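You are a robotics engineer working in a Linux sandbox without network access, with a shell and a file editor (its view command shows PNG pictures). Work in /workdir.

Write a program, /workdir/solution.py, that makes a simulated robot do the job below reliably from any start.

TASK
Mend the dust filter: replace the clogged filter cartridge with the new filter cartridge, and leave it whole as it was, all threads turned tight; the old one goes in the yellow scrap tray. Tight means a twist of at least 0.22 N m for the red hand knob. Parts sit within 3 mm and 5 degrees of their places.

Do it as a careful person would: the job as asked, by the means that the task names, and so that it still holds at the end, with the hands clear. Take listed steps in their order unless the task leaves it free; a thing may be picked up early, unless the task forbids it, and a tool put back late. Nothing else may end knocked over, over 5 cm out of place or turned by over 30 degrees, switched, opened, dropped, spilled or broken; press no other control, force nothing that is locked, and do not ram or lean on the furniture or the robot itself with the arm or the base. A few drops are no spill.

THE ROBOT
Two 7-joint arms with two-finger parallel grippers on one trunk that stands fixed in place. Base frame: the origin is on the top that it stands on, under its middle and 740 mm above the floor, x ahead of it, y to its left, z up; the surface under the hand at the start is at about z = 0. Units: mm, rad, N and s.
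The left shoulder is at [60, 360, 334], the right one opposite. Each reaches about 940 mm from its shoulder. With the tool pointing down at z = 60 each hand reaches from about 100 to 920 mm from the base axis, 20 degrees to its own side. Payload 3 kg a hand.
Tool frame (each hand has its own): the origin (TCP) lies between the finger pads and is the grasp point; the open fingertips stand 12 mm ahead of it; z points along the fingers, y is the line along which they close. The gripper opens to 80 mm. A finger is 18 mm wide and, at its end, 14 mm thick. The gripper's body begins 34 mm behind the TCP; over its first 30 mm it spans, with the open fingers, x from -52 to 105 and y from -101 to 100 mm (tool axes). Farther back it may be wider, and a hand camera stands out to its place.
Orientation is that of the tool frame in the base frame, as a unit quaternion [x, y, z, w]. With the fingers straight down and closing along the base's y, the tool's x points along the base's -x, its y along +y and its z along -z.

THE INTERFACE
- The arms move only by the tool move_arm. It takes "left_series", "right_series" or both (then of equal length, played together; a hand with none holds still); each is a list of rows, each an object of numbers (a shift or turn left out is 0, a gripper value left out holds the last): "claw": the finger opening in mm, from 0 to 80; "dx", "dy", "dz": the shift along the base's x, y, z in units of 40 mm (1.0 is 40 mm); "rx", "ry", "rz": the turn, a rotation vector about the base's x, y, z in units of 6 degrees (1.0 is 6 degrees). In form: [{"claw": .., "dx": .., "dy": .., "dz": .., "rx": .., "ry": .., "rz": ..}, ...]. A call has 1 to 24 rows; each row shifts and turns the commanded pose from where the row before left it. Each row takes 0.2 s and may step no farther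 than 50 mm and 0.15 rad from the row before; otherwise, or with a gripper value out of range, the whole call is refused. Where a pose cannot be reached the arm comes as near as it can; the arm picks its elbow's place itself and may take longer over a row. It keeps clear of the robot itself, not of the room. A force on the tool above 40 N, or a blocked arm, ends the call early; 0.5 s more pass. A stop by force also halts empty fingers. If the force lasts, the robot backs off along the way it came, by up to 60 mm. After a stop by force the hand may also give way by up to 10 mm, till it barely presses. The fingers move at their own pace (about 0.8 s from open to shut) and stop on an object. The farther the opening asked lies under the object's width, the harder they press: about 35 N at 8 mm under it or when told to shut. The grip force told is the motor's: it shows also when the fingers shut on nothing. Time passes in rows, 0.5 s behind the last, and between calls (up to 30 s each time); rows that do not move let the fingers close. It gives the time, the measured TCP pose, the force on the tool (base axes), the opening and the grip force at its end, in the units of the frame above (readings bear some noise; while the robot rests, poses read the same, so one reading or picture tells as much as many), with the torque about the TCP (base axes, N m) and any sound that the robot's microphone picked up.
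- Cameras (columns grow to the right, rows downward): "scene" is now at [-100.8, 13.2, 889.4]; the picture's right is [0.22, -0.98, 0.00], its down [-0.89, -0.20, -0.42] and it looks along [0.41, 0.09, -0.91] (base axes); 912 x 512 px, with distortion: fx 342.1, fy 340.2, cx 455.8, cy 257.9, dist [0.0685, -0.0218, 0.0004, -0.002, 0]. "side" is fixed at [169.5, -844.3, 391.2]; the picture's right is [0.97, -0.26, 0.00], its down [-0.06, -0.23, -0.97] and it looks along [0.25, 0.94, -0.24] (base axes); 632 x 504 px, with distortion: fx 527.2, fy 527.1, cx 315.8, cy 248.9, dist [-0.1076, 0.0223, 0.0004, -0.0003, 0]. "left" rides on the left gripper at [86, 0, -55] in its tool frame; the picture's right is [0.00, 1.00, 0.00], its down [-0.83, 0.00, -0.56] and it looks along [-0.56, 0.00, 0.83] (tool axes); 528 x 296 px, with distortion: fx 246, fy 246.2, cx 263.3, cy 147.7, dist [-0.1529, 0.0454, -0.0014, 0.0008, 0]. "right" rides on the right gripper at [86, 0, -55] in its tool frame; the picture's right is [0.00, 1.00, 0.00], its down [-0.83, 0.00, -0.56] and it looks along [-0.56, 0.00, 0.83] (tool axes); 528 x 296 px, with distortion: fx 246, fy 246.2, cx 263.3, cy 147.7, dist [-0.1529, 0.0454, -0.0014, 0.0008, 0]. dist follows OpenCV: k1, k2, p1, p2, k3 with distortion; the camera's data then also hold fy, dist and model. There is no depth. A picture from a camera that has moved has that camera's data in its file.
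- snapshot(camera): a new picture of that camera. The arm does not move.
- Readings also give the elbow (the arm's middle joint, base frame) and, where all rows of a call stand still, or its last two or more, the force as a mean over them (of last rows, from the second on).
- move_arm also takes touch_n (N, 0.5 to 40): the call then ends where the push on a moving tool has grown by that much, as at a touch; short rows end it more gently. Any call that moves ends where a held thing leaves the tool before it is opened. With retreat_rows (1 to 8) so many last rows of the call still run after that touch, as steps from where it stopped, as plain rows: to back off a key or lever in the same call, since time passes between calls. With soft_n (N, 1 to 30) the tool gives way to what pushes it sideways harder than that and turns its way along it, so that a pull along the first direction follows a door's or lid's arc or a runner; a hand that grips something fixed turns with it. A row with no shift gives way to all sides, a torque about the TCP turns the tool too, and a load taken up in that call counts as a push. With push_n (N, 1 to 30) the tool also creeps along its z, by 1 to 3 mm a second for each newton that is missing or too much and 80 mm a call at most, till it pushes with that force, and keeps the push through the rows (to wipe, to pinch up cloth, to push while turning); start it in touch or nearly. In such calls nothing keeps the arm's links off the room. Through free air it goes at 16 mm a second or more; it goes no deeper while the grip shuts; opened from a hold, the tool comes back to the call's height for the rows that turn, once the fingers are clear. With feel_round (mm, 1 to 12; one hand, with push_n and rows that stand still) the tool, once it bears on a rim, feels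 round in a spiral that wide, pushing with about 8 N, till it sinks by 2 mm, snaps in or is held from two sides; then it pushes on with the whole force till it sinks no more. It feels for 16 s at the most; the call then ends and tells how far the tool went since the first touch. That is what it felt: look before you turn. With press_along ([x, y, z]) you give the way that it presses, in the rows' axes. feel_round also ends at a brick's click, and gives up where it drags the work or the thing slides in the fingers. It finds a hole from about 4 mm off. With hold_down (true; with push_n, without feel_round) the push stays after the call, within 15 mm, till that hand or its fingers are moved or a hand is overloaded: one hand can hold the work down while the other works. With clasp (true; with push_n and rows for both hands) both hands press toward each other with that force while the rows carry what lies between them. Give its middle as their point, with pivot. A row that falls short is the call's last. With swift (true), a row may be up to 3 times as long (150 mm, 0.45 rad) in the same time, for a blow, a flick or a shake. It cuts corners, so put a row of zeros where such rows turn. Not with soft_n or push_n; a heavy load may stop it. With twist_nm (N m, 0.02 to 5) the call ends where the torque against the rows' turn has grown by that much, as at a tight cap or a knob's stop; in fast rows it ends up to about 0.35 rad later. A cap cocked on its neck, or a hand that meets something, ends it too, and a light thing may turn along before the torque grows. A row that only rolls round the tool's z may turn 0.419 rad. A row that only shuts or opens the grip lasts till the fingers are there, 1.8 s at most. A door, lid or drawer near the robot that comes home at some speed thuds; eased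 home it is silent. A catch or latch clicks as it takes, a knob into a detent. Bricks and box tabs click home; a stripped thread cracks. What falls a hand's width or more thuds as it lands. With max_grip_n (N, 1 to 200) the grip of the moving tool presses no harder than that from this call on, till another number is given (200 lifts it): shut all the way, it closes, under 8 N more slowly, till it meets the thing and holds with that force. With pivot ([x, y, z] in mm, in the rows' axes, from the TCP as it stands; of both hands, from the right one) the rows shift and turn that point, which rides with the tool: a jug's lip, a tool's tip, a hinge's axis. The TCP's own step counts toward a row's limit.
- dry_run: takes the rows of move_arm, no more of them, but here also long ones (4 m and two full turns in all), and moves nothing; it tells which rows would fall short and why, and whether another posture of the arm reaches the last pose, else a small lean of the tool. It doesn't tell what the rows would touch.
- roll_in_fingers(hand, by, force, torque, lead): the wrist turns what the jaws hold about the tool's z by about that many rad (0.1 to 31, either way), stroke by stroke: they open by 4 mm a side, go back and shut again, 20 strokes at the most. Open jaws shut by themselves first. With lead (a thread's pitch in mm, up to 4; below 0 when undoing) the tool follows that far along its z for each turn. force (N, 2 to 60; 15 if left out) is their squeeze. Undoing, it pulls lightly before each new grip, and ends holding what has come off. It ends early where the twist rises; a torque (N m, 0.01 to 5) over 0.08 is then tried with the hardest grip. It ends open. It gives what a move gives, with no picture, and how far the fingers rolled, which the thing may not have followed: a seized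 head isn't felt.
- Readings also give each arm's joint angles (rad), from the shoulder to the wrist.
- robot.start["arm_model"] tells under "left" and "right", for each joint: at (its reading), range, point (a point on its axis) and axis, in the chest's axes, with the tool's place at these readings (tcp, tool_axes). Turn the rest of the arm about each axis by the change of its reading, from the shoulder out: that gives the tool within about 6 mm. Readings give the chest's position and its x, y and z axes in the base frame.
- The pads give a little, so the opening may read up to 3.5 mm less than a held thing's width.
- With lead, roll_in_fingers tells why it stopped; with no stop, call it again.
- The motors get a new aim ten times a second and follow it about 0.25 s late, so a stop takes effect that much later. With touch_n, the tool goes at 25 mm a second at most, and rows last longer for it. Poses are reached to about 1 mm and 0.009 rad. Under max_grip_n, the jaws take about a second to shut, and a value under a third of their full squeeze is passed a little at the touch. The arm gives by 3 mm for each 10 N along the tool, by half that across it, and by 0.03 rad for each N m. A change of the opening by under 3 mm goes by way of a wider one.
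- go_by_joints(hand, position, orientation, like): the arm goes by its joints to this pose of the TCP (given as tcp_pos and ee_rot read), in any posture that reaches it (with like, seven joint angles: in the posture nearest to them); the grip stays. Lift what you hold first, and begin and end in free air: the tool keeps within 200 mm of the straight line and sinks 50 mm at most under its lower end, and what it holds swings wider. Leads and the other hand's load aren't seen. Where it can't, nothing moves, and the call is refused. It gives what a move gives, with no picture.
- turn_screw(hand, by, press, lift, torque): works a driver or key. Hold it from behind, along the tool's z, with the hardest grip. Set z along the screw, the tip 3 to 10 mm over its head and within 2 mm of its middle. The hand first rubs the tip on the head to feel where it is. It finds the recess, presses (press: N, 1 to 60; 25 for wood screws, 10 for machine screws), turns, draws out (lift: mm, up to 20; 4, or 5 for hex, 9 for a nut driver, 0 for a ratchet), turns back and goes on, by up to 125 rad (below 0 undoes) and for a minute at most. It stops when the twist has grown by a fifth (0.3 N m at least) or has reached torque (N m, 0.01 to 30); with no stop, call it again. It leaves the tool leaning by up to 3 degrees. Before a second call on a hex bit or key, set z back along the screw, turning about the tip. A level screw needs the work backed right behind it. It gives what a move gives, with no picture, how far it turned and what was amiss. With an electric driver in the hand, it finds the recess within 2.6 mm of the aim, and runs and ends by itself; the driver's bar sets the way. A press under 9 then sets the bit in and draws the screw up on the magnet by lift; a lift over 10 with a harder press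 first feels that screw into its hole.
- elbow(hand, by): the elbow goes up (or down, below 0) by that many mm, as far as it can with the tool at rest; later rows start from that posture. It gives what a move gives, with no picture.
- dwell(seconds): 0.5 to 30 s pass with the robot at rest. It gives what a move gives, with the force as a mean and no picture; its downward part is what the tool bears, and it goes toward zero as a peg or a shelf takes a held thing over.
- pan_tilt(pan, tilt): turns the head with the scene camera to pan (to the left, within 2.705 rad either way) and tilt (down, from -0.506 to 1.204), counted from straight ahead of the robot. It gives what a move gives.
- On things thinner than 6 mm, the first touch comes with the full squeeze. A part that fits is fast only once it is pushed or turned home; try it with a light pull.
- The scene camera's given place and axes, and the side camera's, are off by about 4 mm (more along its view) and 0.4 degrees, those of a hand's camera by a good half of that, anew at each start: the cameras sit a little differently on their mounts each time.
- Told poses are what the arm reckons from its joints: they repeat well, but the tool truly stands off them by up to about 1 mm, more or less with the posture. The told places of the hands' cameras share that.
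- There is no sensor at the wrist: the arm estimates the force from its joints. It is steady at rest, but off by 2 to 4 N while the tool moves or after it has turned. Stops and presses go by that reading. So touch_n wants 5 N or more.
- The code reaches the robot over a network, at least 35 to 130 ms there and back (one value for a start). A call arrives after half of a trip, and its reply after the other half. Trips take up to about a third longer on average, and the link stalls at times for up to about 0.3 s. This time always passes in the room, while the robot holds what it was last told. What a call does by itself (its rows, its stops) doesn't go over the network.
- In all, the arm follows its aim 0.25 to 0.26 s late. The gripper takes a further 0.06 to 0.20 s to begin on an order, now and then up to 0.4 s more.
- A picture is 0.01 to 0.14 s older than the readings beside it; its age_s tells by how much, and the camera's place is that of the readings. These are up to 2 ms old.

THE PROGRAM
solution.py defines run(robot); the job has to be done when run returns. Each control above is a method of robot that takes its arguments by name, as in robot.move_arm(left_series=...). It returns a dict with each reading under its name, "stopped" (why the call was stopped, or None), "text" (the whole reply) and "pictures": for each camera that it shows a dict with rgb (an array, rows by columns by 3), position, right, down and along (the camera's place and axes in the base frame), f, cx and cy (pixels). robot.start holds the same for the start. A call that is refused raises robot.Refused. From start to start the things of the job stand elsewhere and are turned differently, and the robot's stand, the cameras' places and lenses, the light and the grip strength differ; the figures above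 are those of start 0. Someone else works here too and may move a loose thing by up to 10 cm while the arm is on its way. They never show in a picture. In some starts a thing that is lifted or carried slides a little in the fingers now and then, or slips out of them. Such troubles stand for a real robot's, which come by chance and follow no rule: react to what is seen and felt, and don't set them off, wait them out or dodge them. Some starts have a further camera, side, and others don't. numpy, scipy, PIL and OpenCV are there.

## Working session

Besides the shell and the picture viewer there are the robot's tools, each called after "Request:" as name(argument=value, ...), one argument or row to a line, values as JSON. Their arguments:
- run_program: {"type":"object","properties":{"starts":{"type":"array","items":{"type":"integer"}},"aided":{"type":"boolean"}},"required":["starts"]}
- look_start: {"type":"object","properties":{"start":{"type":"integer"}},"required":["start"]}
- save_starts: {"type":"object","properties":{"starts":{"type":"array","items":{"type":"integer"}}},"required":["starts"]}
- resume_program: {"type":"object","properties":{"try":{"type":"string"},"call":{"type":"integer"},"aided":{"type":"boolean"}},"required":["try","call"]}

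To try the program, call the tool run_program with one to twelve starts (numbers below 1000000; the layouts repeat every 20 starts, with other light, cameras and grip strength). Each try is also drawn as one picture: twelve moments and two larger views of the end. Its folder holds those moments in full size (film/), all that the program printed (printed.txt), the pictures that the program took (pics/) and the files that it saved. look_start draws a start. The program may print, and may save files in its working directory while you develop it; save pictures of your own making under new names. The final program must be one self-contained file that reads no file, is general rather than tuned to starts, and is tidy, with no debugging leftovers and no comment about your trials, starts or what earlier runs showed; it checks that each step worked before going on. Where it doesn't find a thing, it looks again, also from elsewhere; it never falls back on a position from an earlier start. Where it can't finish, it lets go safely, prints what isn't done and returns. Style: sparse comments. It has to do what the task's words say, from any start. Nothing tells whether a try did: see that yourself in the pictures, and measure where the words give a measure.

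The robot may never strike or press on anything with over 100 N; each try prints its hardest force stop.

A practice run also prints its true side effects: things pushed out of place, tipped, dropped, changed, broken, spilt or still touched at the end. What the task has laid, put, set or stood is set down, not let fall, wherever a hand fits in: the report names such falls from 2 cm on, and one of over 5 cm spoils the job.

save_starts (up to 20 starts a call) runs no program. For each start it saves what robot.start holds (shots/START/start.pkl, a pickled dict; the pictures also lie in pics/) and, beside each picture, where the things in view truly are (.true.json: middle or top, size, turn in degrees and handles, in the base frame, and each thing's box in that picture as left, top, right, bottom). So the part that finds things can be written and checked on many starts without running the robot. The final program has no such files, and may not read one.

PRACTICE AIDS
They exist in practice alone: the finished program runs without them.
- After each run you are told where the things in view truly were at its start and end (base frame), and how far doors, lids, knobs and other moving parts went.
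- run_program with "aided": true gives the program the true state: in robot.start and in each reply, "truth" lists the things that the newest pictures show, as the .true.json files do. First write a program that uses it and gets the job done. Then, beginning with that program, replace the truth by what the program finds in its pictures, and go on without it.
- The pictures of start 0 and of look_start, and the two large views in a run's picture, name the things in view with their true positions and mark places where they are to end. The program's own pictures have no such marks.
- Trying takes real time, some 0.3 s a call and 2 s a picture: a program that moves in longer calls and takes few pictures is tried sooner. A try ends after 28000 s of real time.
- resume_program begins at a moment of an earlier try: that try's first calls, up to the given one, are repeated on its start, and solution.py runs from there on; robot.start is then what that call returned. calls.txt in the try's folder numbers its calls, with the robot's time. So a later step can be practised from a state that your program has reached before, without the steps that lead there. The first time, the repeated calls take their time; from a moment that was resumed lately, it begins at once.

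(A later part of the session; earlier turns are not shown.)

```bash
cd /workdir && cat src/a_base.py src/a_things.py src/b_arm.py src/c_cam.py
```

```text
"""Change the cartridge of the dust filter.

Lengths are in mm and angles in degrees. A tool pose is (x, y, z, yaw, lean): the fingers close
along a level line, and the hand leans from upright toward the bearing yaw, camera uppermost.
"""
import math
import pickle, traceback  # DBG
from collections import namedtuple
from itertools import islice, product

import cv2
import numpy as np
from scipy.optimize import least_squares, minimize
from scipy.spatial.transform import Rotation

UP = np.array([0.0, 0.0, 1.0])
SQUARE = np.array([(1, 1), (-1, 1), (-1, -1), (1, -1)])
TRAVEL_HEIGHT, RUN_IN = 300.0, 45.0
LEANS = (-35, -16, 0, 16, 30, 46, 55, 62)
ROD_TOP, THREAD_TOP, PITCH = 165.0, 156.0, 1.25
TRAY_SIZE, TRAY_FLOOR, TRAY_RIM = np.array([150.0, 140.0]), 4.0, 35.0
LEAFLET_WIDTH, LEAFLET_HEIGHT, LEAFLET_SLOPE = 420.0, 265.0, 0.577
TIGHT = 0.22  # N m

Place = namedtuple('Place', 'centre axes')
# Where the fingers can take a part: `level` along and `side` beside its axis, from the end `way`
# and within `widest` of it. The hand sets it down with that end `rest` from upright, within `leans`.
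Hold = namedtuple('Hold', 'level way widest leans side rest', defaults=(0, 0))
Grasp = namedtuple('Grasp', 'hand pose hold end_lean worth')


class Failure(Exception):
    """The job can't go on."""


class Retry(Exception):
    """A step went wrong in a way that a fresh look may mend."""


def unit_vector(v):
    v = np.asarray(v, float)
    return v / np.linalg.norm(v, axis=-1, keepdims=True)


def heading(angle):
    a = np.radians(angle)
    return np.stack([np.cos(a), np.sin(a), np.zeros_like(a)], -1)


def bearing(v):
    return np.degrees(np.arctan2(v[..., 1], v[..., 0]))


def slant_of(axis):
    return math.degrees(math.acos(np.clip(axis[2], -1, 1)))


def wrap(angle, period=360.0):
    return (angle + period / 2) % period - period / 2


def ramp(value, zero, one):
    return np.clip((value - zero) / (one - zero), 0, 1)


def apart(a, b):
    """The distance between points as seen from above."""
    return np.linalg.norm(np.asarray(a)[..., :2] - np.asarray(b)[..., :2], axis=-1)


def turned(spin, slant=0.0, roll=0.0):
    """The axes of a body that is rolled about its own axis and slants toward the bearing spin."""
    return Rotation.from_euler('ZYZ', [spin, slant, roll], degrees=True).as_matrix()


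def tool_axes(pose):
    pose = np.asarray(pose, float)
    out, lean = heading(pose[..., 3]), np.radians(pose[..., 4:5])
    return np.stack([np.sin(lean) * UP - np.cos(lean) * out, heading(pose[..., 3] + 90),
                     -np.sin(lean) * out - np.cos(lean) * UP], -1)


def raised(pose, by):
    return np.asarray(pose, float) + [0, 0, by, 0, 0]


def at_height(pose, z):
    return raised(pose, z - pose[2])


def drawn_back(pose, by):
    return pose - by * tool_axes(pose)[..., 2] @ np.eye(3, 5)


def carried(place, pose):
    """Where a place given in the tool's axes lies with the tool at that pose."""
    axes = tool_axes(pose)
    return Place(pose[:3] + axes @ place.centre, axes @ place.axes)


def chain(a, b, radius):
    count = max(2, math.ceil(np.linalg.norm(np.subtract(a, b)) / radius) + 1)
    return np.c_[np.linspace(a, b, count), np.full(count, float(radius))]


def lathe(*rings, centre=0):
    """Points round a convex body, from its (radius, height) rings."""
    return np.vstack([centre + r * heading(np.arange(0, 360, 12 if r > 12 else 30)) + z * UP for r, z in rings])


class Thing:
    """Something to be found in pictures, drawn as a stack of convex bodies (colour, points).

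    A stance is a (height of the centre, slant, roll) in which it can rest on the table.
    """

    def __init__(self, name, height, bodies, fallen=(), period=0):
        self.name, self.height = name, height
        self.stances = [(height / 2, 0, 0), *fallen]
        self.spins = np.arange(0, period or 1, 15)
        self.colours, solids = zip(*bodies)
        self.points = np.vstack(solids) - height / 2 * UP
        self.radius = self.points[:, 0].max()
        self.cuts = np.cumsum([0] + [len(solid) for solid in solids])
        self.levels = np.array([solid[:, 2].mean() - height / 2 for solid in solids])
        self.place = None

    def outline(self, place):
        return place.centre + self.points @ place.axes.T

    def upright(self, foot, spin=0.0):
        return Place(foot + self.height / 2 * UP, turned(spin))

    def along(self, distance):
        """The point on its axis at that distance from its foot."""
        return self.place.centre + np.multiply.outer(distance - self.height / 2, self.place.axes[:, 2])

    @property
    def spin(self):
        return bearing(self.place.axes[:, 0])

    @property
    def fallen(self):
        return slant_of(self.place.axes[:, 2]) > 9


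class Part(Thing):
    """A part of the filter, whose foot belongs `seat` above the table; it is fitted at the lean `lean`."""

    def __init__(self, *looks, holds, width, seat, lean, balls, mark=None):
        super().__init__(*looks)
        self.holds, self.grip, self.width, self.seat, self.lean = holds, holds[0].level, width, seat, lean
        self.opening = min(80, width + 22)
        self.balls, self.mark = np.array(balls, float), mark
        self.mounted = self.fitted = False

    def spheres(self, foot=None):
        levels, radii = self.balls.T
        return np.c_[self.along(levels) if foot is None else foot + np.outer(levels, UP), radii]


def make_things():
    lobes = [('red', lathe((7.5, 10.5), (7.5, 23.5), centre=14.3 * heading(a))) for a in range(0, 360, 72)]
    knob = Part('knob', 24,
                [('red', lathe((17.3, 10), (17.3, 24))), ('red', lathe((10.5, 0), (10.5, 10))), *lobes,
                 (None, lathe((4.5, 0))), (None, lathe((6.2, 24)))],
                [(16, 44, 36), (19, 90, 36), (12, 180, 0)], 72,
                holds=[Hold(16, 1, 245, (-22, 45))], width=41, seat=148, lean=0, balls=[(14, 23)],
                mark=Thing('brass ring', 24, [('not red', lathe((6.2, 24)))]))
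    collar = ('dark', lathe((19.2, 92), (19.2, 108)))
    bowl = Part('bowl', 108, [('cream', lathe((39, 0), (39, 85), (28, 92))), collar],
                [(40, 90, 0), (53, 139, 0), (54, 180, 0)],
                holds=[Hold(108, 1, 75, (-75, 75)), *(Hold(7, -1, 45, (-35, 60), side, 90) for side in (-38, 38))],
                width=39.6, seat=40, lean=30, balls=[(22, 44), (62, 45), (96, 23)],
                mark=Thing('collar', 108, [collar]))
    old, new = (Part(name, 75,
                     [(caps, lathe((28, 67), (28, 75))), (caps, lathe((28, 0), (28, 8))),
                      (None, lathe((26, 8), (26, 67))), (None, lathe((14, 0))), (None, lathe((14, 75)))],
                     [(28, 90, 0)], holds=[Hold(64, 1, 95, (-45, 75)), Hold(11, -1, 95, (-45, 75))],
                     width=55, seat=40, lean=55, balls=[(18, 32), (38, 30), (57, 32)])
                for name, caps in (('clogged cartridge', 'brown'), ('new cartridge', 'orange')))
    box = np.array([(*corner, z) for corner in SQUARE * TRAY_SIZE / 2 for z in (0, TRAY_RIM)])
    strip = np.array([(LEAFLET_SLOPE * z + 4, s * LEAFLET_WIDTH / 2, z) for s in (-1, 1) for z in (0, 120)])
    return (knob, bowl, old, new, Thing('tray', TRAY_RIM, [('yellow', box)], period=180),
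            Thing('leaflet', 120, [('cream', strip)]))


class Arm:
    """Kinematics of one arm, for many poses at once."""

    WRIST = 230
    # Spheres round the right hand and its camera, in tool axes; the left hand is its mirror image.
    BODY = np.array([(0, y, -62, 32) for y in (-72, -36, 0, 36, 72)]
                    + [(0, -68, -88, 30), (0, 68, -88, 30), (0, 82, -108, 18), (-18, -60, -128, 28), (18, -60, -128, 28),
                       (-37, 0, -51, 22), (-37, 0, -68, 22), (86, 0, -58, 25), (98, 0, -41, 7), (50, 0, -85, 20),
                       (0, 0, -120, 48), (0, 0, -170, 52), (0, 0, -WRIST, 58)], float)

    def __init__(self, name, start):
        model = start['arm_model'][name]
        chest, frame = np.array(start['chest position']), np.array(start['chest axes'])
        self.name = name
        self.home = np.array(model['at'])
        self.low, self.high = np.array(model['range']).T
        self.low[5] = -0.3  # short of the wrist's flip
        self.points = np.array(model['point']) @ frame + chest
        self.axes = unit_vector(np.array(model['axis']) @ frame)
        self.tcp = np.array(model['tcp']) @ frame + chest
        self.tool = (np.array(model['tool_axes']) @ frame).T
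        self.shoulder = self.points[1]
        self.side = np.sign(self.shoulder[1])

    def forward(self, q):
        turn, shift = np.tile(np.eye(3), (len(q), 1, 1)), np.zeros((len(q), 3))
        points, axes = [], []
        for i, (point, axis) in enumerate(zip(self.points, self.axes)):
            points.append(turn @ point + shift)
            axes.append(turn @ axis)
            turn = turn @ Rotation.from_rotvec(np.outer(q[:, i] - self.home[i], axis)).as_matrix()
            shift = points[-1] - turn @ point
        return turn @ self.tcp + shift, turn @ self.tool, np.stack(points, 1), np.stack(axes, 1)

    def solve(self, poses):
        """Elbow-up joint angles for the poses, and how far (rad) each stays inside the limits."""
        poses = np.atleast_2d(poses)
        goal = tool_axes(poses)
        wrist = poses[:, :3] - self.WRIST * goal[:, :, 2]
        swing = bearing(wrist - self.shoulder) - bearing(self.tcp - self.shoulder)
        roll = poses[:, 3] - (bearing(self.tool[:, 1]) - 90) - swing
        q = np.tile(self.home, (len(poses), 1))
        q[:, 0] += np.radians(swing) * self.axes[0, 2]
        q[:, 6] += np.radians(roll) * self.axes[6, 2]
        for _ in range(30):
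            q = np.clip(q, self.low, self.high)
            tcp, axes, points, joints = self.forward(q)
            twist = Rotation.from_matrix(goal @ axes.transpose(0, 2, 1)).as_rotvec()
            error = np.c_[(poses[:, :3] - tcp) / 300, twist]
            jac_t = np.concatenate([np.cross(joints, tcp[:, None] - points) / 300, joints], 2)
            jac = jac_t.transpose(0, 2, 1)
            inverse = jac_t @ np.linalg.inv(jac @ jac_t + 1e-3 * np.eye(6))
            wish = np.zeros_like(q)
            wish[:, 2] = -0.3 * q[:, 2]
            step = wish + (inverse @ (error[..., None] - jac @ wish[..., None]))[..., 0]
            q = q + step * np.minimum(1, 0.35 / (np.abs(step).max(1, keepdims=True) + 1e-9))
        margin = np.minimum(q - self.low, self.high - q).min(1)
        return q, np.where(np.linalg.norm(error, axis=1) < 0.01, margin, -1.0)

    def poses_round(self, point, leans, yaw=None, step=10):
        """Poses at the point for each lean, all round in whole steps from that yaw."""
        radial = bearing(point - self.shoulder)
        middle, count = radial if yaw is None else radial + wrap(yaw - radial, step), 216 // step
        return np.array([(*point, middle + i * step, lean) for lean in leans for i in range(-count, count + 1)], float)

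    def hand_spheres(self, tcp, axes, gap):
        fingers = [(0, s * (gap / 2 + 7 + wide), z, 9 + wide)
                   for s in (-1, 1) for z, wide in ((3, 0), (-10, 2), (-24, 4))]
        local = np.vstack([self.BODY * (1, -self.side, 1, 1), fingers])
        centres = tcp[:, None] + local[:, :3] @ axes.transpose(0, 2, 1)
        return np.dstack([centres, np.broadcast_to(local[:, 3], centres.shape[:2])])

    def spheres(self, q, gap):
        """Spheres that cover the arm from above the elbow on."""
        tcp, axes, points, joints = self.forward(np.atleast_2d(q))
        share = np.linspace(0, 1, 6)[:, None]
        forearm = points[:, 3:4] * (1 - share) + points[:, 4:5] * share
        bulge = forearm[:, -2:] - self.side * 66 * joints[:, 5:6]
        centres = np.concatenate([points[:, 2:3], forearm, bulge], 1)
        links = np.dstack([centres, np.full(centres.shape[:2], 66.0)])
        return np.concatenate([self.hand_spheres(tcp, axes, gap), links], 1)


class Hand:
    """Moves one arm and keeps its readings, and the part that it carries."""

    CAMERA = np.array([86, 0, -55])

    def __init__(self, robot, name):
        self.robot, self.name = robot, name
        self.arm = Arm(name, robot.start)
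        self.camera_error = np.zeros(6)
        self.aim = np.zeros(5)
        self.note(robot.start)
        self.aim_here()
        self.rest = np.array([330, 380 * self.arm.side, 400, 0, 34])
        self.rest_spheres = self.arm.spheres(self.arm.solve(self.rest)[0], 80)[0]
        self.load = self.held_at = self.held_gap = None
        self.barred = []

    def note(self, reply):
        def read(key):
            return np.array(reply[f'{self.name}_{key}'], float)
        self.axes = Rotation.from_quat(read('ee_rot')).as_matrix()
        yaw = self.aim[3] + wrap(bearing(self.axes[:, 1]) - 90 - self.aim[3])
        lean = math.degrees(math.atan2(-self.axes[:, 2] @ heading(yaw), -self.axes[2, 2]))
        self.pose = np.r_[read('tcp_pos'), yaw, lean]
        self.joints, self.force = read('joint angles'), read('wrist_force')
        self.gap, self.twist = float(read('finger_gap')), read('ft_torque')[2]
        self.time = reply['time']  # DBG

    def aim_here(self):
        self.aim, self.aim_axes = self.pose.copy(), self.axes

    def rows(self, goal, step=45):
        """Rows along the straight way from the last aim to the goal."""
        change = goal - self.aim
        pure_roll = (np.allclose(self.aim_axes[:, 2], -UP, atol=1e-3)
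                     and np.allclose(change[[0, 1, 4]], 0) and abs(change[2]) < 1.5)
        turn = math.hypot(change[3], change[4]) / (23 if pure_roll else 7.5)
        count = max(1, math.ceil(np.linalg.norm(change[:3]) / step), math.ceil(turn))
        axes = tool_axes(np.linspace(self.aim, goal, count + 1))
        axes[0] = self.aim_axes
        turns = Rotation.from_matrix(axes[1:] @ axes[:-1].transpose(0, 2, 1)).as_rotvec(degrees=True)
        self.aim, self.aim_axes = goal, axes[-1]
        return [dict(zip(('dx', 'dy', 'dz', 'rx', 'ry', 'rz'), map(float, np.r_[change[:3] / count / 40, w / 6])))
                for w in turns]

    def play(self, rows, **options):
        """Run rows. False if they were stopped or the load was lost."""
        for i in range(0, len(rows), 24):
            reply = self.robot.move_arm(**{f'{self.name}_series': rows[i:i + 24]}, **options)
            self.note(reply)
            log(self, reply, options)  # DBG
            if reply['stopped'] or self.lost_load():
                self.aim_here()
                return False
        return True

    def lost_load(self):
        return self.load is not None and self.gap < min(10, self.held_gap - 5)

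    def move(self, *goals, step=45, claw=None, still=0, **options):
        rows = [row for goal in goals for row in self.rows(np.array(goal, float), step)]
        if claw is not None:
            rows[0]['claw'] = float(claw)
        return self.play(rows + [{}] * still, **options)

    def go(self, *goals, **options):
        """Move through free air, and insist on getting there."""
        done = self.move(*goals, **options)
        if self.lost_load():
            raise Retry(f'the {self.load.name} slipped out of the fingers')
        miss = np.abs(self.pose - goals[-1])
        if not done or miss[:3].max() > 6 or miss[3:].max() > 4:
            self.aim_here()
            if done:
                self.barred.append(goals[-1])
            raise Retry(f'the {self.name} hand did not get through')
        miss = self.pose[:3] - self.aim[:3]
        self.aim = self.aim + np.r_[miss - np.clip(miss, -1, 1), 0, 0]

    def feel(self, goal, force, expected=0.0):
        """Creep down toward the goal till something pushes back. True if nothing did.

        A touch that comes more than `expected` above the goal counts only if it comes twice.
        """
        for _ in range(4):
            before = self.pose
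            done = self.move(goal, step=20, touch_n=force)
            if self.lost_load():
                raise Retry(f'the {self.load.name} slipped out of the fingers')
            if done or self.pose[2] < goal[2] + expected or before[2] - self.pose[2] < 3:
                break
        return done

    def settle(self, goal):
        """Take out the arm's small standing error at the goal."""
        for _ in range(4):
            miss = goal[:3] - self.pose[:3]
            if np.linalg.norm(miss[:2]) < 0.5 and abs(miss[2]) < 1.2:
                break
            self.go(self.aim + np.r_[miss / 2, 0, 0])

    def grip(self, opening, **options):
        self.load = None
        self.play([{'claw': float(opening)}], **options)

    def take(self, part):
        self.load, self.held_at, self.held_gap = part, self.to_tool(part.place), self.gap

    def load_spheres(self, poses):
        levels, radii = self.load.balls.T
        held = self.held_at.centre + np.outer(levels - self.load.height / 2, self.held_at.axes[:, 2])
        centres = poses[:, None, :3] + held @ tool_axes(poses).transpose(0, 2, 1)
        return np.dstack([centres, np.broadcast_to(radii, centres.shape[:2])])

    @staticmethod
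    def lowest(lean):
        """The least height of the TCP at which the hand clears the table."""
        across, along = math.sin(math.radians(lean)), math.cos(math.radians(lean))
        return 2 + max(9 * abs(across) + 12 * along, 52 * across - 34 * along, -105 * across - 34 * along)

    def swing(self, goal, joints):
        """Go to the goal joint by joint, into the given posture. False if that is refused."""
        try:
            reply = self.robot.go_by_joints(
                hand=self.name, position=goal[:3].tolist(), like=joints.tolist(),
                orientation=Rotation.from_matrix(tool_axes(goal)).as_quat().tolist())
        except self.robot.Refused as why:  # DBGAS
            note('   refused', why)  # DBG
            return False
        self.aim = goal.copy()
        self.note(reply)
        self.aim_here()
        log(self, reply, {'swing': np.round(self.joints - joints, 1).tolist()})  # DBG
        return True

    def look(self):
        picture = snapshot(self.robot, self.name, self)  # DBG
        return View(picture, self)  # DBG
        return View(self.robot.snapshot(camera=self.name)['pictures'][self.name], self)  # FINAL

    def to_tool(self, place):
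        return Place((place.centre - self.pose[:3]) @ self.axes, self.axes.T @ place.axes)

    def from_tool(self, place):
        return Place(self.pose[:3] + self.axes @ place.centre, self.axes @ place.axes)


class View:
    """A picture with its lens and pose, and how much each pixel has of each colour."""

    FINGER = [(x, y, z) for x in (-11, 11) for y, z in ((0, 13), (16, 13), (0, -14), (6, -40), (42, -40))]

    def __init__(self, picture, hand=None):
        self.told = (np.array(picture['position'], float),
                     np.array([picture['right'], picture['down'], picture['along']], float))
        self.focal = np.array([picture['f'], picture.get('fy', picture['f'])], float)
        self.centre = np.array([picture['cx'], picture['cy']], float)
        self.dist = np.array(picture.get('dist', [0] * 5), float)
        self.correct(hand.camera_error if hand else np.zeros(6))
        self.shades = self.split_colours(np.asarray(picture['rgb'], np.float32))
        self.open = np.ones(self.shades['red'].shape, np.float32)
        for side in (-1, 1) if hand else ():
            finger = (self.FINGER + np.array([0, hand.gap / 2, 0])) * (1, side, 1)
            fill(self.open, self.pixels(hand.pose[:3] + finger @ hand.axes.T), 0)

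    @staticmethod
    def split_colours(rgb):
        bright = rgb.max(2)
        grey = (np.ptp(rgb, axis=2) < 0.25 * bright) & (bright >= np.median(bright))
        white = np.float32(rgb[grey].mean(0) if grey.any() else bright.mean())
        hue, saturation, value = cv2.split(cv2.cvtColor(rgb / white, cv2.COLOR_RGB2HSV))

        def near(wanted, width):
            return ramp(np.abs(wrap(hue - wanted)), width + 4, width - 4)
        caps = near(22, 11) * ramp(value, 0.12, 0.25)
        soft = cv2.GaussianBlur(rgb / white, None, 1.0) + 0.01
        tint = 1 - 2 * soft[..., 2] / (soft[..., 0] + soft[..., 1])
        cream = ramp(tint, 0.01, 0.06) * ramp(cv2.dilate(tint, np.ones((5, 5))), 0.35, 0.2)
        red = near(-4, 16) * ramp(saturation, 0.15, 0.4)
        return {'red': red, 'not red': 1 - red, 'cream': cream,
                'orange': caps * ramp(saturation, 0.3, 0.65),
                'brown': caps * ramp(saturation, 0.15, 0.4),
                'yellow': near(46, 12) * ramp(saturation, 0.3, 0.6),
                'dark': ramp(np.log(value + 0.01), -0.2, -1.6) * ramp(saturation, 0.5, 0.25)}

    def correct(self, error):
        """Take the camera to sit shifted (mm) and turned (degrees) in its own axes."""
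        origin, frame = self.told
        self.origin = origin + error[:3] @ frame
        self.frame = Rotation.from_rotvec(error[3:], degrees=True).as_matrix() @ frame

    def pixels(self, points):
        q = (points - self.origin) @ self.frame.T
        depth = np.maximum(q[..., 2], 1.0)
        x, y = np.clip(q[..., 0] / depth, -2, 2), np.clip(q[..., 1] / depth, -2, 2)
        k1, k2, p1, p2, k3 = self.dist
        r = np.minimum(x * x + y * y, 3.0)
        gain = 1 + r * (k1 + r * (k2 + r * k3))
        bent = [x * gain + 2 * p1 * x * y + p2 * (r + 2 * x * x), y * gain + p1 * (r + 2 * y * y) + 2 * p2 * x * y]
        return np.stack(bent, -1) * self.focal + self.centre

    def sample(self, image, points):
        """The image's values at a grid of points."""
        return cv2.remap(image, self.pixels(points).astype(np.float32), None, cv2.INTER_LINEAR)

    def match(self, thing, place):
        """How well the thing's colours fill their outlines and end there, and how much of that is in view."""
        centre, axes = place
        pixels = self.pixels(thing.outline(place))
        blur = int(np.clip(14 * self.focal[0] / np.linalg.norm(centre - self.origin), 7, 21)) | 1
        low, high = np.int32(pixels.min(0)) - blur, np.int32(pixels.max(0)) + blur
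        start, end = np.maximum(low, 0), np.minimum(high, self.open.shape[::-1])
        if (end <= start).any() or (high - low).max() > 450:
            return 0.0, 0.0
        window, patch = (np.s_[a[1]:b[1], a[0]:b[0]] for a, b in ((start, end), (start - low, end - low)))
        depths = np.abs(thing.levels - (self.origin - centre) @ axes[:, 2])
        order = np.lexsort([-depths, [colour != 'cream' for colour in thing.colours]])  # the bowl is clear
        results = []
        for colour in filter(None, dict.fromkeys(thing.colours)):
            drawn = np.zeros(3 * (high - low)[::-1], np.float32)
            for i in order:
                fill(drawn, 3 * (pixels[thing.cuts[i]:thing.cuts[i + 1]] - low) + 1, thing.colours[i] == colour)
            drawn = cv2.resize(drawn, tuple(high - low), interpolation=cv2.INTER_AREA)
            edge = drawn - cv2.blur(drawn, (blur, blur))
            inner, outer = (np.maximum(sign * edge[patch], 0) * self.open[window] for sign in (1, -1))
            inside, around = ((band * self.shades[colour][window]).sum() / (band.sum() + 1) for band in (inner, outer))
            results.append((inside - around, 2 * min(inner.sum(), outer.sum()) / (np.abs(edge).sum() + 1)))
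        return np.average(results, 0, [2, 1][:len(results)])


def fill(image, pixels, value):
    cv2.fillConvexPoly(image, cv2.convexHull(np.int32(np.round(pixels * 16))), float(value), cv2.LINE_8, 4)
```

```bash
cd /workdir && sed -n 292,386p src/f_job.py
```

```text
    def prospect(self, part, place):
        """The grasp that the part would offer at that place, or None."""
        kept, part.place = part.place, place
        grasp = self.loose_grasp(part)
        part.place = kept
        return grasp

    def room_needed(self):
        """Spheres round the hands as they will stand to change the cartridge."""
        needed, bench = [], self.bench
        place, self.bowl.place = self.bowl.place, None
        for part, foot in ((self.old, bench.tray.along(TRAY_FLOOR)), (self.new, bench.unit + self.new.seat * UP)):
            plan = self.plan(part, foot, self.hands)
            if plan:
                needed += list(plan[0].arm.spheres(plan[0].arm.solve(np.array(plan[1:]))[0], 80))
        self.bowl.place = place
        return needed

    def parking(self, hand, lean, yaw, by_rim=False):
        """A pose near that yaw that sets the load on a free spot, from which it can be fitted later."""
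        part = hand.load

        def usable(pose):
            if by_rim:
                then = self.prospect(part, carried(hand.held_at, pose))
                if then is None or then.hold.side:
                    return False
            return self.bench.route(hand, hand.aim, pose) is not None

        keep_clear = self.room_needed() if part is self.bowl and not self.new.mounted else []
        taker = self.turner if part in (self.knob, self.bowl) else hand
        obstacles = self.bench.obstacles(hand, part)
        height = max(-(part.outline(hand.held_at) @ tool_axes([0, 0, 0, 0, lean])[2]).min(), hand.lowest(lean) + 1)
        best = (0, None)
        for rank, spot in enumerate(self.bench.free_spots(part, taker, hand.pose, keep_clear)[:40]):
            poses = hand.arm.poses_round(spot + height * UP, [lean], step=30 if by_rim else 10)
            score = self.bench.rate(hand, poses, obstacles, part.opening)
            free = self.bench.clearance(hand.load_spheres(poses), obstacles, table=False) > 8
            score = np.where(free & (score > 0), score + 0.2 - np.abs(poses[:, 3] - yaw) / 2000, -1)
            better = [i for i in np.argsort(-score)[:8] if score[i] > best[0]]
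            best = next(((score[i], poses[i]) for i in better if usable(poses[i])), best)
            if best[0] > 1.0 - 0.015 * rank - 0.6 * by_rim > 0:
                break
        if best[1] is None:
            raise Retry(f'there is no room to set the {part.name} down')
        note('  parking', part.name, round(best[0], 2), np.round(best[1]).tolist())  # DBG
        return best[1]

    # Picking and placing

    def approach(self, part, choose):
        """Stand a hand over the part and look; returns the choice (hand, grasp, ...) for where it then is."""
        self.in_doubt = [part]
        for _ in range(4):
            choice = choose()
            if choice is None:
                raise Retry(f'no hand gets at the {part.name}')
            hand, pose, *rest = choice
            self.take_turn(hand)
            lookout = drawn_back(raised(pose, 30 if part is self.knob else 50), 25)
            self.travel(hand, lookout)
            before = part.place
            DBG['tag'] = 'approach ' + part.name  # DBG
            self.locate(part, hand.look())
            turn = bearing((part.place.axes @ before.axes.T)[:, 0])
            if apart(part.place.centre, before.centre) < 12 and not (part.fallen and abs(turn) > 15):
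                pose[:3] += part.place.centre - before.centre
                if part.fallen or part is self.knob:
                    pose[3] += wrap(turn, 36)
                return hand, pose, *rest
        raise Retry(f'the {part.name} keeps moving')

    def grasp(self, part, hand, pose, by_rim=False):
        stops = [drawn_back(pose, RUN_IN), pose] if by_rim else [pose]
        hand.go(at_height(stops[0], hand.aim[2]), claw=part.opening)
        if all(hand.feel(stop, 10) for stop in stops):
            hand.settle(pose)
        elif not part.fallen or np.linalg.norm((hand.pose - pose)[:3]) > 9:
            hand.barred.append(pose)
            raise Retry(f'the fingers met something on the way to the {part.name}')
        hand.grip(0, max_grip_n=200)
        part.fitted = False
        if abs(hand.gap - (0 if by_rim else part.width)) > (22 if part.fallen else 5):
            if part.fallen:
                hand.barred.append(pose)
            raise Retry(f'the fingers missed the {part.name}')

    def carry(self, hand, end):
        """Lift the load and bring it over the end pose."""
        way = self.bench.route(hand, hand.aim, end)
        if way is None:
            hand.barred.append(end)
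            raise Retry(f'there is no clear way for the {hand.load.name}')
        hand.go(way[0], step=18)
```

```bash
cd /workdir && cat src/d_vision.py src/e_plan.py src/dbg.py dev/inj2.py dev/lg.sh
```

```text
SHIFT, SPIN, HEIGHT, TILT = (0, 1), (5,), (2,), (3, 4)


def likeness(thing, place, views):
    """How well the views, by how much they show of it, bear out the thing at this place (0 to 1)."""
    contrast, share = np.array([view.match(thing, place) for view in views]).T
    return contrast @ share / max(share.sum(), 0.5)


def refine(thing, place, views, free, reach=5.0):
    """The place nearby that fits best, moving only in the `free` ways, and its likeness."""
    steps = np.eye(6)[list(free)] * reach * (1, 1, 1, 3, 3, 3)

    def moved(x):
        change = x @ steps
        return Place(place.centre + change[:3], Rotation.from_rotvec(change[3:], degrees=True).as_matrix() @ place.axes)

    x = np.zeros(len(free))
    for size in (1.0, 0.25):
        simplex = x + size * np.vstack([np.zeros(len(x)), np.eye(len(x))])
        best = minimize(lambda x: -likeness(thing, moved(x), views), x, method='Nelder-Mead',
                        options=dict(initial_simplex=simplex, xatol=0.02, fatol=1e-3, maxfev=40 * len(x)))
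        x = best.x
    return moved(x), -best.fun


def best_of(fits):
    return max(fits, key=lambda fit: fit[1], default=(None, 0.0))


def best_fit(thing, seeds, views, free=SHIFT + SPIN):
    seeds = sorted(seeds, key=lambda place: -likeness(thing, place, views))
    return best_of(refine(thing, seed, views, free) for seed in seeds[:3])


def spread(points, distance):
    around = np.vstack([np.zeros(3), distance * heading(np.arange(0, 360, 60))])
    return (np.reshape(points, (-1, 1, 3)) + around).reshape(-1, 3)


def seeds_near(thing, place):
    return [Place(centre, turned(spin) @ place.axes) for centre in spread(place.centre, 8) for spin in thing.spins]


def seeds_by_colour(thing, views, stance, allowed):
    """Places in this stance round the allowed spots where the views show most of the thing's colour."""
    (z, slant, roll), lift = stance, thing.levels[0]
    x, y = np.meshgrid(np.arange(-200, 720, 5.0), np.arange(-620, 621, 5.0))
    grid = np.dstack([x, y, np.full_like(x, z + lift * math.cos(math.radians(slant)))])
    colour = sum(view.sample(view.shades[thing.colours[0]] * view.open, grid) for view in views)
    colour /= np.maximum(sum(view.sample(view.open, grid) for view in views), 1)
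    fine, coarse = (cv2.GaussianBlur(colour, None, size * thing.radius / 5) for size in (0.6, 1.4))
    blob = fine - coarse
    found = (blob == cv2.dilate(blob, np.ones((7, 7)))) & (blob > 0.02) & allowed(grid)
    spots = spread(grid[found][np.argsort(-blob[found])[:3]], 0.35 * thing.radius)
    turns = [turned(spin, slant, roll) for spin in (range(0, 360, 30) if slant % 180 else thing.spins)]
    return [Place(spot - lift * axes[:, 2], axes) for spot in spots for axes in turns]


def pinpoint(part, place, view):
    """The place of an upright part, made exact by its sharpest feature."""
    if part.mark is None or slant_of(place.axes[:, 2]) > 9:
        return place
    exact, fit = refine(part.mark, place, [view], SHIFT, 1.0)
    return exact if fit > 0.25 and apart(exact.centre, place.centre) < 4 else place


def calibrate(top, sightings):
    """The knob's top and each hand's camera error, from the pixels where the hands saw that top."""
    def misses(x):
        found = [x[:3] / (10, 10, 0.6)]
        for error, seen in zip(x[3:].reshape(-1, 6), sightings):
            found.append(error / (2, 2, 2, 0.25, 0.25, 0.25))
            for view, pixel in seen:
                view.correct(error)
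                found.append((view.pixels(top + x[:3]) - pixel) / 0.5)
        return np.concatenate(found)

    x = least_squares(misses, np.zeros(3 + 6 * len(sightings)), loss='soft_l1', f_scale=3).x
    return top + x[:3], x[3:].reshape(-1, 6)


class Bench:
    """What stands where, and the choice of poses and ways that keep clear of it."""

    def __init__(self, hands):
        self.hands = hands
        *self.parts, self.tray, self.leaflet = make_things()
        self.unit, self.leaflet_width = None, np.inf

    def in_tray(self, points, margin=0.0):
        centre, axes = self.tray.place
        return np.all(np.abs((points - centre) @ axes)[..., :2] < TRAY_SIZE / 2 + margin, -1)

    def before_leaflet(self, points):
        """How far the points are in front of the leaflet, above it or beside it."""
        x, y, z = np.moveaxis((points - self.leaflet.along(0)) @ self.leaflet.place.axes, -1, 0)
        ahead = (LEAFLET_SLOPE * z - x - 2) / math.hypot(1, LEAFLET_SLOPE)
        return np.maximum.reduce([ahead, z - LEAFLET_HEIGHT, np.abs(y) - self.leaflet_width / 2 - 15])

    def obstacles(self, hand, skip=None, at_unit=False):
        """Spheres round everything but the hand's own arm, the part `skip` and, if so, the unit's axis."""
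        u = self.unit
        found = [[(0, 0, 22, 52), (42, 0, 95, 40)], chain((0, 0, 80), (-105, 0, 880), 32)]
        for s in (-1, 1):
            hose = u + np.array([(0, 0, 22), (0, s * 100, 22), (35, s * 135, 20), (135, s * 135, 12)])
            found += [chain(a, b, 16) for a, b in zip(hose, hose[1:])]
            found += [chain(u + (s * 42, -55, 0), u + (s * 42, 55, 0), 9),
                      chain(u + (-42, s * 55, 0), u + (42, s * 55, 0), 9)]
        found.append(np.c_[u + 28 * heading(np.arange(0, 360, 30)) + 22 * UP, np.full(12, 22)])
        if self.tray.place is not None:
            centre, axes = self.tray.place
            corners = centre + np.c_[SQUARE * TRAY_SIZE / 2, np.full(4, 6)] @ axes.T
            found += [chain(a, b, 12) for a, b in zip(corners, np.roll(corners, 1, 0))]
        for other in self.hands:
            found.append(chain(other.arm.shoulder * (0.7, 1, 0.1), other.arm.shoulder, 90))
            if other is not hand:
                found += [other.rest_spheres + (0, 0, 0, 20), [(*other.arm.shoulder, 155)]]
        if not at_unit:
            found.append(chain(u + 45 * UP, u + (ROD_TOP - 6) * UP, 8))
        found += [p.spheres() for p in self.parts
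                  if p is not skip and p.place is not None and not (at_unit and p.mounted)]
        return np.vstack(found)

    def clearance(self, spheres, obstacles, table=True):
        """Least room (mm) round each set of spheres: to obstacles, leaflet, walls and table."""
        centres, radii = spheres[..., :3], spheres[..., 3]
        squares = (centres ** 2).sum(-1)[..., None] - 2 * centres @ obstacles[:, :3].T + (obstacles[:, :3] ** 2).sum(1)
        room = (np.sqrt(np.maximum(squares, 0)) - obstacles[:, 3]).min(-1)
        x, y, z = np.moveaxis(centres - self.unit, -1, 0)
        room = np.minimum.reduce([room, self.before_leaflet(centres), 390 - x, 570 - y])
        if table:
            room = np.minimum(room, np.where(z > radii, 3 * (z - radii) + 20 + radii, z))
        return (room - radii).min(-1)

    def rate(self, hand, poses, obstacles, gap=80, least_room=2):
        """How good each pose, and the way down to it, is for the hand (below 0: no good)."""
        over = poses.copy()
        over[:, 2] = np.maximum(poses[:, 2], TRAVEL_HEIGHT)
        q, margin = hand.arm.solve(np.vstack([poses, over]))
        room = self.clearance(hand.arm.spheres(q, gap), obstacles).reshape(2, -1).min(0) - least_room
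        margin = np.minimum(margin, 2.0 - np.abs(q[:, 4])).reshape(2, -1).min(0)
        margin[drawn_back(poses, Arm.WRIST)[:, 0] < -40] = -1  # behind the mast
        for spot in hand.barred:
            margin[(apart(poses, spot) < 50) & (np.abs(poses - spot)[:, 3:].max(1) < 22)] = -1
        ease = np.minimum(np.minimum(room / 45, margin / 0.55), 1)
        stretch = np.maximum(apart(poses, hand.arm.shoulder) - 450, 0)
        score = (ease + 0.002 * np.minimum(room, 80) + 0.1 * margin) / (1 + stretch / 350)
        return np.where((room > 0) & (margin > 0.1), score, -1.0)

    def lookouts(self, hand, point, distance, leans):
        """Three poses that face the point, with the camera in places far apart; and how far apart."""
        poses = hand.arm.poses_round(point, leans, step=18)
        poses = drawn_back(poses, distance)
        poses = poses[self.rate(hand, poses, self.obstacles(hand)) > 0.3]
        if not len(poses):
            return poses, 0.0
        cameras = poses[:, :3] + tool_axes(poses) @ Hand.CAMERA
        gaps = np.minimum(np.linalg.norm(cameras[:, None] - cameras, axis=2), 110)
        gaps -= np.abs(poses[:, None] - poses)[..., 3:] @ (0.01, 0.1)
        least = np.minimum(np.minimum(gaps[:, :, None], gaps[:, None]), gaps)
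        poses = poses[list(np.unravel_index(least.argmax(), least.shape))]
        return poses[np.argsort(-poses[:, 3])], least.max()

    def swings(self, hand, goal):
        """Clear ways for the empty hand to swing to the goal, as lists of (pose, posture); the shortest first."""
        obstacles, end = self.obstacles(hand), hand.arm.solve(goal)[0][0]

        def room(a, b):
            spheres = hand.arm.spheres(np.linspace(a, b, 20).reshape(-1, 7), 80)
            return self.clearance(spheres, obstacles).reshape(20, -1).min(0)

        least = min(12, room(hand.joints, hand.joints)[0] - 6, room(end, end)[0] - 6)
        if room(hand.joints, end)[0] > least:
            yield [(goal, end)]
        random = np.random.default_rng(0)
        middle = np.array([350, 220 * hand.arm.side, 420, 0, 30])
        stops = random.dirichlet((1, 1, 1), 120) @ [hand.pose, goal, middle]
        stops[:, 3:] = random.uniform((min(hand.pose[3], goal[3]) - 30, 0), (max(hand.pose[3], goal[3]) + 30, 55), (120, 2))
        postures, margin = hand.arm.solve(stops)
        for i in np.argsort(np.linalg.norm(postures - (hand.joints + end) / 2, axis=1)):
            if margin[i] > 0.15 and min(room(hand.joints, postures[i]), room(postures[i], end)) > least:
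                yield [(stops[i], postures[i]), (goal, end)]

    def route(self, hand, start, end):
        """The lowest clear way for the hand's load, as poses from above start to above end; or None."""
        part, shoulder = hand.load, hand.arm.shoulder
        at_unit = part.mounted or min(apart(p, self.unit) for p in (start, end)) < 12
        obstacles = self.obstacles(hand, part, at_unit)
        count = 2 + int(max(apart(start, end) / 28, np.linalg.norm((end - start)[3:]) / 7))
        way = np.linspace(start, end, count)
        reach = np.linspace(apart(start, shoulder), apart(end, shoulder), count)
        swing = np.linspace(*(bearing(p[:3] - shoulder) for p in (start, end)), count)
        way[:, :2] = (shoulder + reach[:, None] * heading(swing))[:, :2]
        lowest = max(start[2] + 15, end[2] + 20, ROD_TOP + 22 + part.grip if at_unit else 0)
        best = (-5, None)
        for height in np.arange(min(lowest, TRAVEL_HEIGHT + 20), TRAVEL_HEIGHT + 40, 15):
            way[:, 2] = height
            room = np.minimum(self.clearance(hand.arm.spheres(hand.arm.solve(way)[0], part.width), obstacles),
                              self.clearance(hand.load_spheres(way), obstacles, table=False)).min()
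            if room > 18:
                return way
            if room > best[0]:
                best = room, way.copy()
        return best[1]

    def free_spots(self, part, hand, near, keep_clear=()):
        """Places on the table where the part could stand, the best first."""
        x, y = np.meshgrid(np.arange(-260, 130, 20.0), np.arange(-380, 381, 20.0))
        spots = self.unit + np.c_[x.ravel(), y.ravel(), np.zeros(x.size)]
        reach = apart(spots, hand.arm.shoulder)
        least = max(340 - 200 * math.sin(math.radians(part.lean)), 210)
        spots = spots[(reach > least) & (reach < 640) & (spots[:, 0] > 40) & ~self.in_tray(spots)]
        obstacles = np.vstack([self.obstacles(hand, part), *keep_clear])
        room = self.clearance(np.array([part.spheres(spot) for spot in spots]), obstacles, table=False)
        cost = apart(spots, near) - 5 * np.minimum(room, 60)
        return [spots[i] for i in np.argsort(cost) if room[i] > 10]


DBG = {'n': 0, 'truth': {}, 'last': {}, 'log': open('log.txt', 'w', buffering=1)}  # DBG
NAMES = {'knob': 'red hand knob', 'bowl': 'filter bowl', 'clogged cartridge': 'clogged filter cartridge', 'new cartridge': 'new filter cartridge', 'tray': 'yellow scrap tray'}
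def note(*what):  # DBG
    print(*what, file=DBG['log'])
def describe(thing, place, fit):
    if place is None: return 'none'
    s = '%s slant %d spin %d fit %.2f' % (np.round(place.centre, 1).tolist(), slant_of(place.axes[:, 2]), bearing(place.axes[:, 0]), fit)
    t = DBG['last'].get(NAMES[thing.name]) or DBG['truth'].get(NAMES[thing.name])
    if t:
        c = np.array(t['centre'], float); c[2] = np.mean(t['foot_top_z'])
        if thing.name == 'knob' and t['tilt'] < 8: c += heading(t['yaw'] + 180.)
        s += ' ERR %s tilt %d dspin %d' % (np.round(place.centre - c, 1).tolist(), t['tilt'], wrap(bearing(place.axes[:, 0]) - t['yaw'], 72))
    return s
def log(hand, reply, options):  # DBG
    extra = [l for l in reply['text'].split('\n') if not l.startswith(('left_', 'right_', 'left j', 'right j', 'chest', 'head', 'time', 'stopped', 'stops so far'))]  # DBG
    note('   ', hand.name[0], reply['time'], np.round(hand.pose, 1).tolist(), 'e', np.round(hand.pose - hand.aim, 1).tolist(), 'F', hand.force.tolist(), 'T', hand.twist, 'g', hand.gap, 'q', np.round(hand.joints, 1).tolist(), options or '', (reply['stopped'] or '')[:90], extra or '')  # DBG
def snapshot(robot, name, hand=None):  # DBG
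    reply = robot.snapshot(camera=name)  # DBG
    picture = reply['pictures'][name]  # DBG
    DBG['n'] += 1  # DBG
    truth = reply.get('truth') or []  # DBG
    DBG['last'] = {t['name']: t for t in truth}  # DBG
    DBG['truth'].update(DBG['last'])  # DBG
    state = None if hand is None else (hand.pose, hand.axes, hand.gap, hand.camera_error)  # DBG
    pickle.dump(dict(picture, state=state, truth=truth, tag=DBG.get('tag'), cam=name), open('s%03d.pkl' % DBG['n'], 'wb'))  # DBG
    note('    pic', DBG['n'], name, DBG.get('tag'))  # DBG
    return picture  # DBG
def inject(job, hand, way): pass
def spoil(job, part, aim): return aim
DBG['dropped'] = {}
def inject(job, hand, way):
    part = hand.load
    at_unit = min(apart(p, job.bench.unit) for p in (way[0], way[-1])) < 12
    key = (part.name, apart(way[0], job.bench.unit) < 12)
    if not at_unit or key in DBG['dropped']: return
    DBG['dropped'][key] = 1
    rng = np.random.default_rng(int(abs(job.robot.start['right_tcp_pos'][0] * 10 + job.robot.start['left_tcp_pos'][1] * 1000 + job.hands[0].camera_error[0] * 1e5)) + len(DBG['dropped']))
    if rng.uniform() > CHANCE: return
    rows = [row for goal in way[1:] for row in hand.rows(goal)]
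    k = int(rng.integers(0, len(rows)))
    rows[k]['claw'] = 80.0
    hand.play(rows[:k + 4])
    note('INJECT drop', part.name, np.round(way[min(k + 1, len(way) - 1)]), np.round(job.bench.unit))
    hand.play([{'claw': 0.0}])
    hand.gap = 0.0
    raise Retry(f'the {part.name} slipped out of the fingers (injected)')
CHANCE = 0.5
#!/bin/bash
# brief log: lg.sh rundir
grep -v "^    [rl] [0-9]\|^    pic" $1/log.txt | cut -c1-${2:-170}
```

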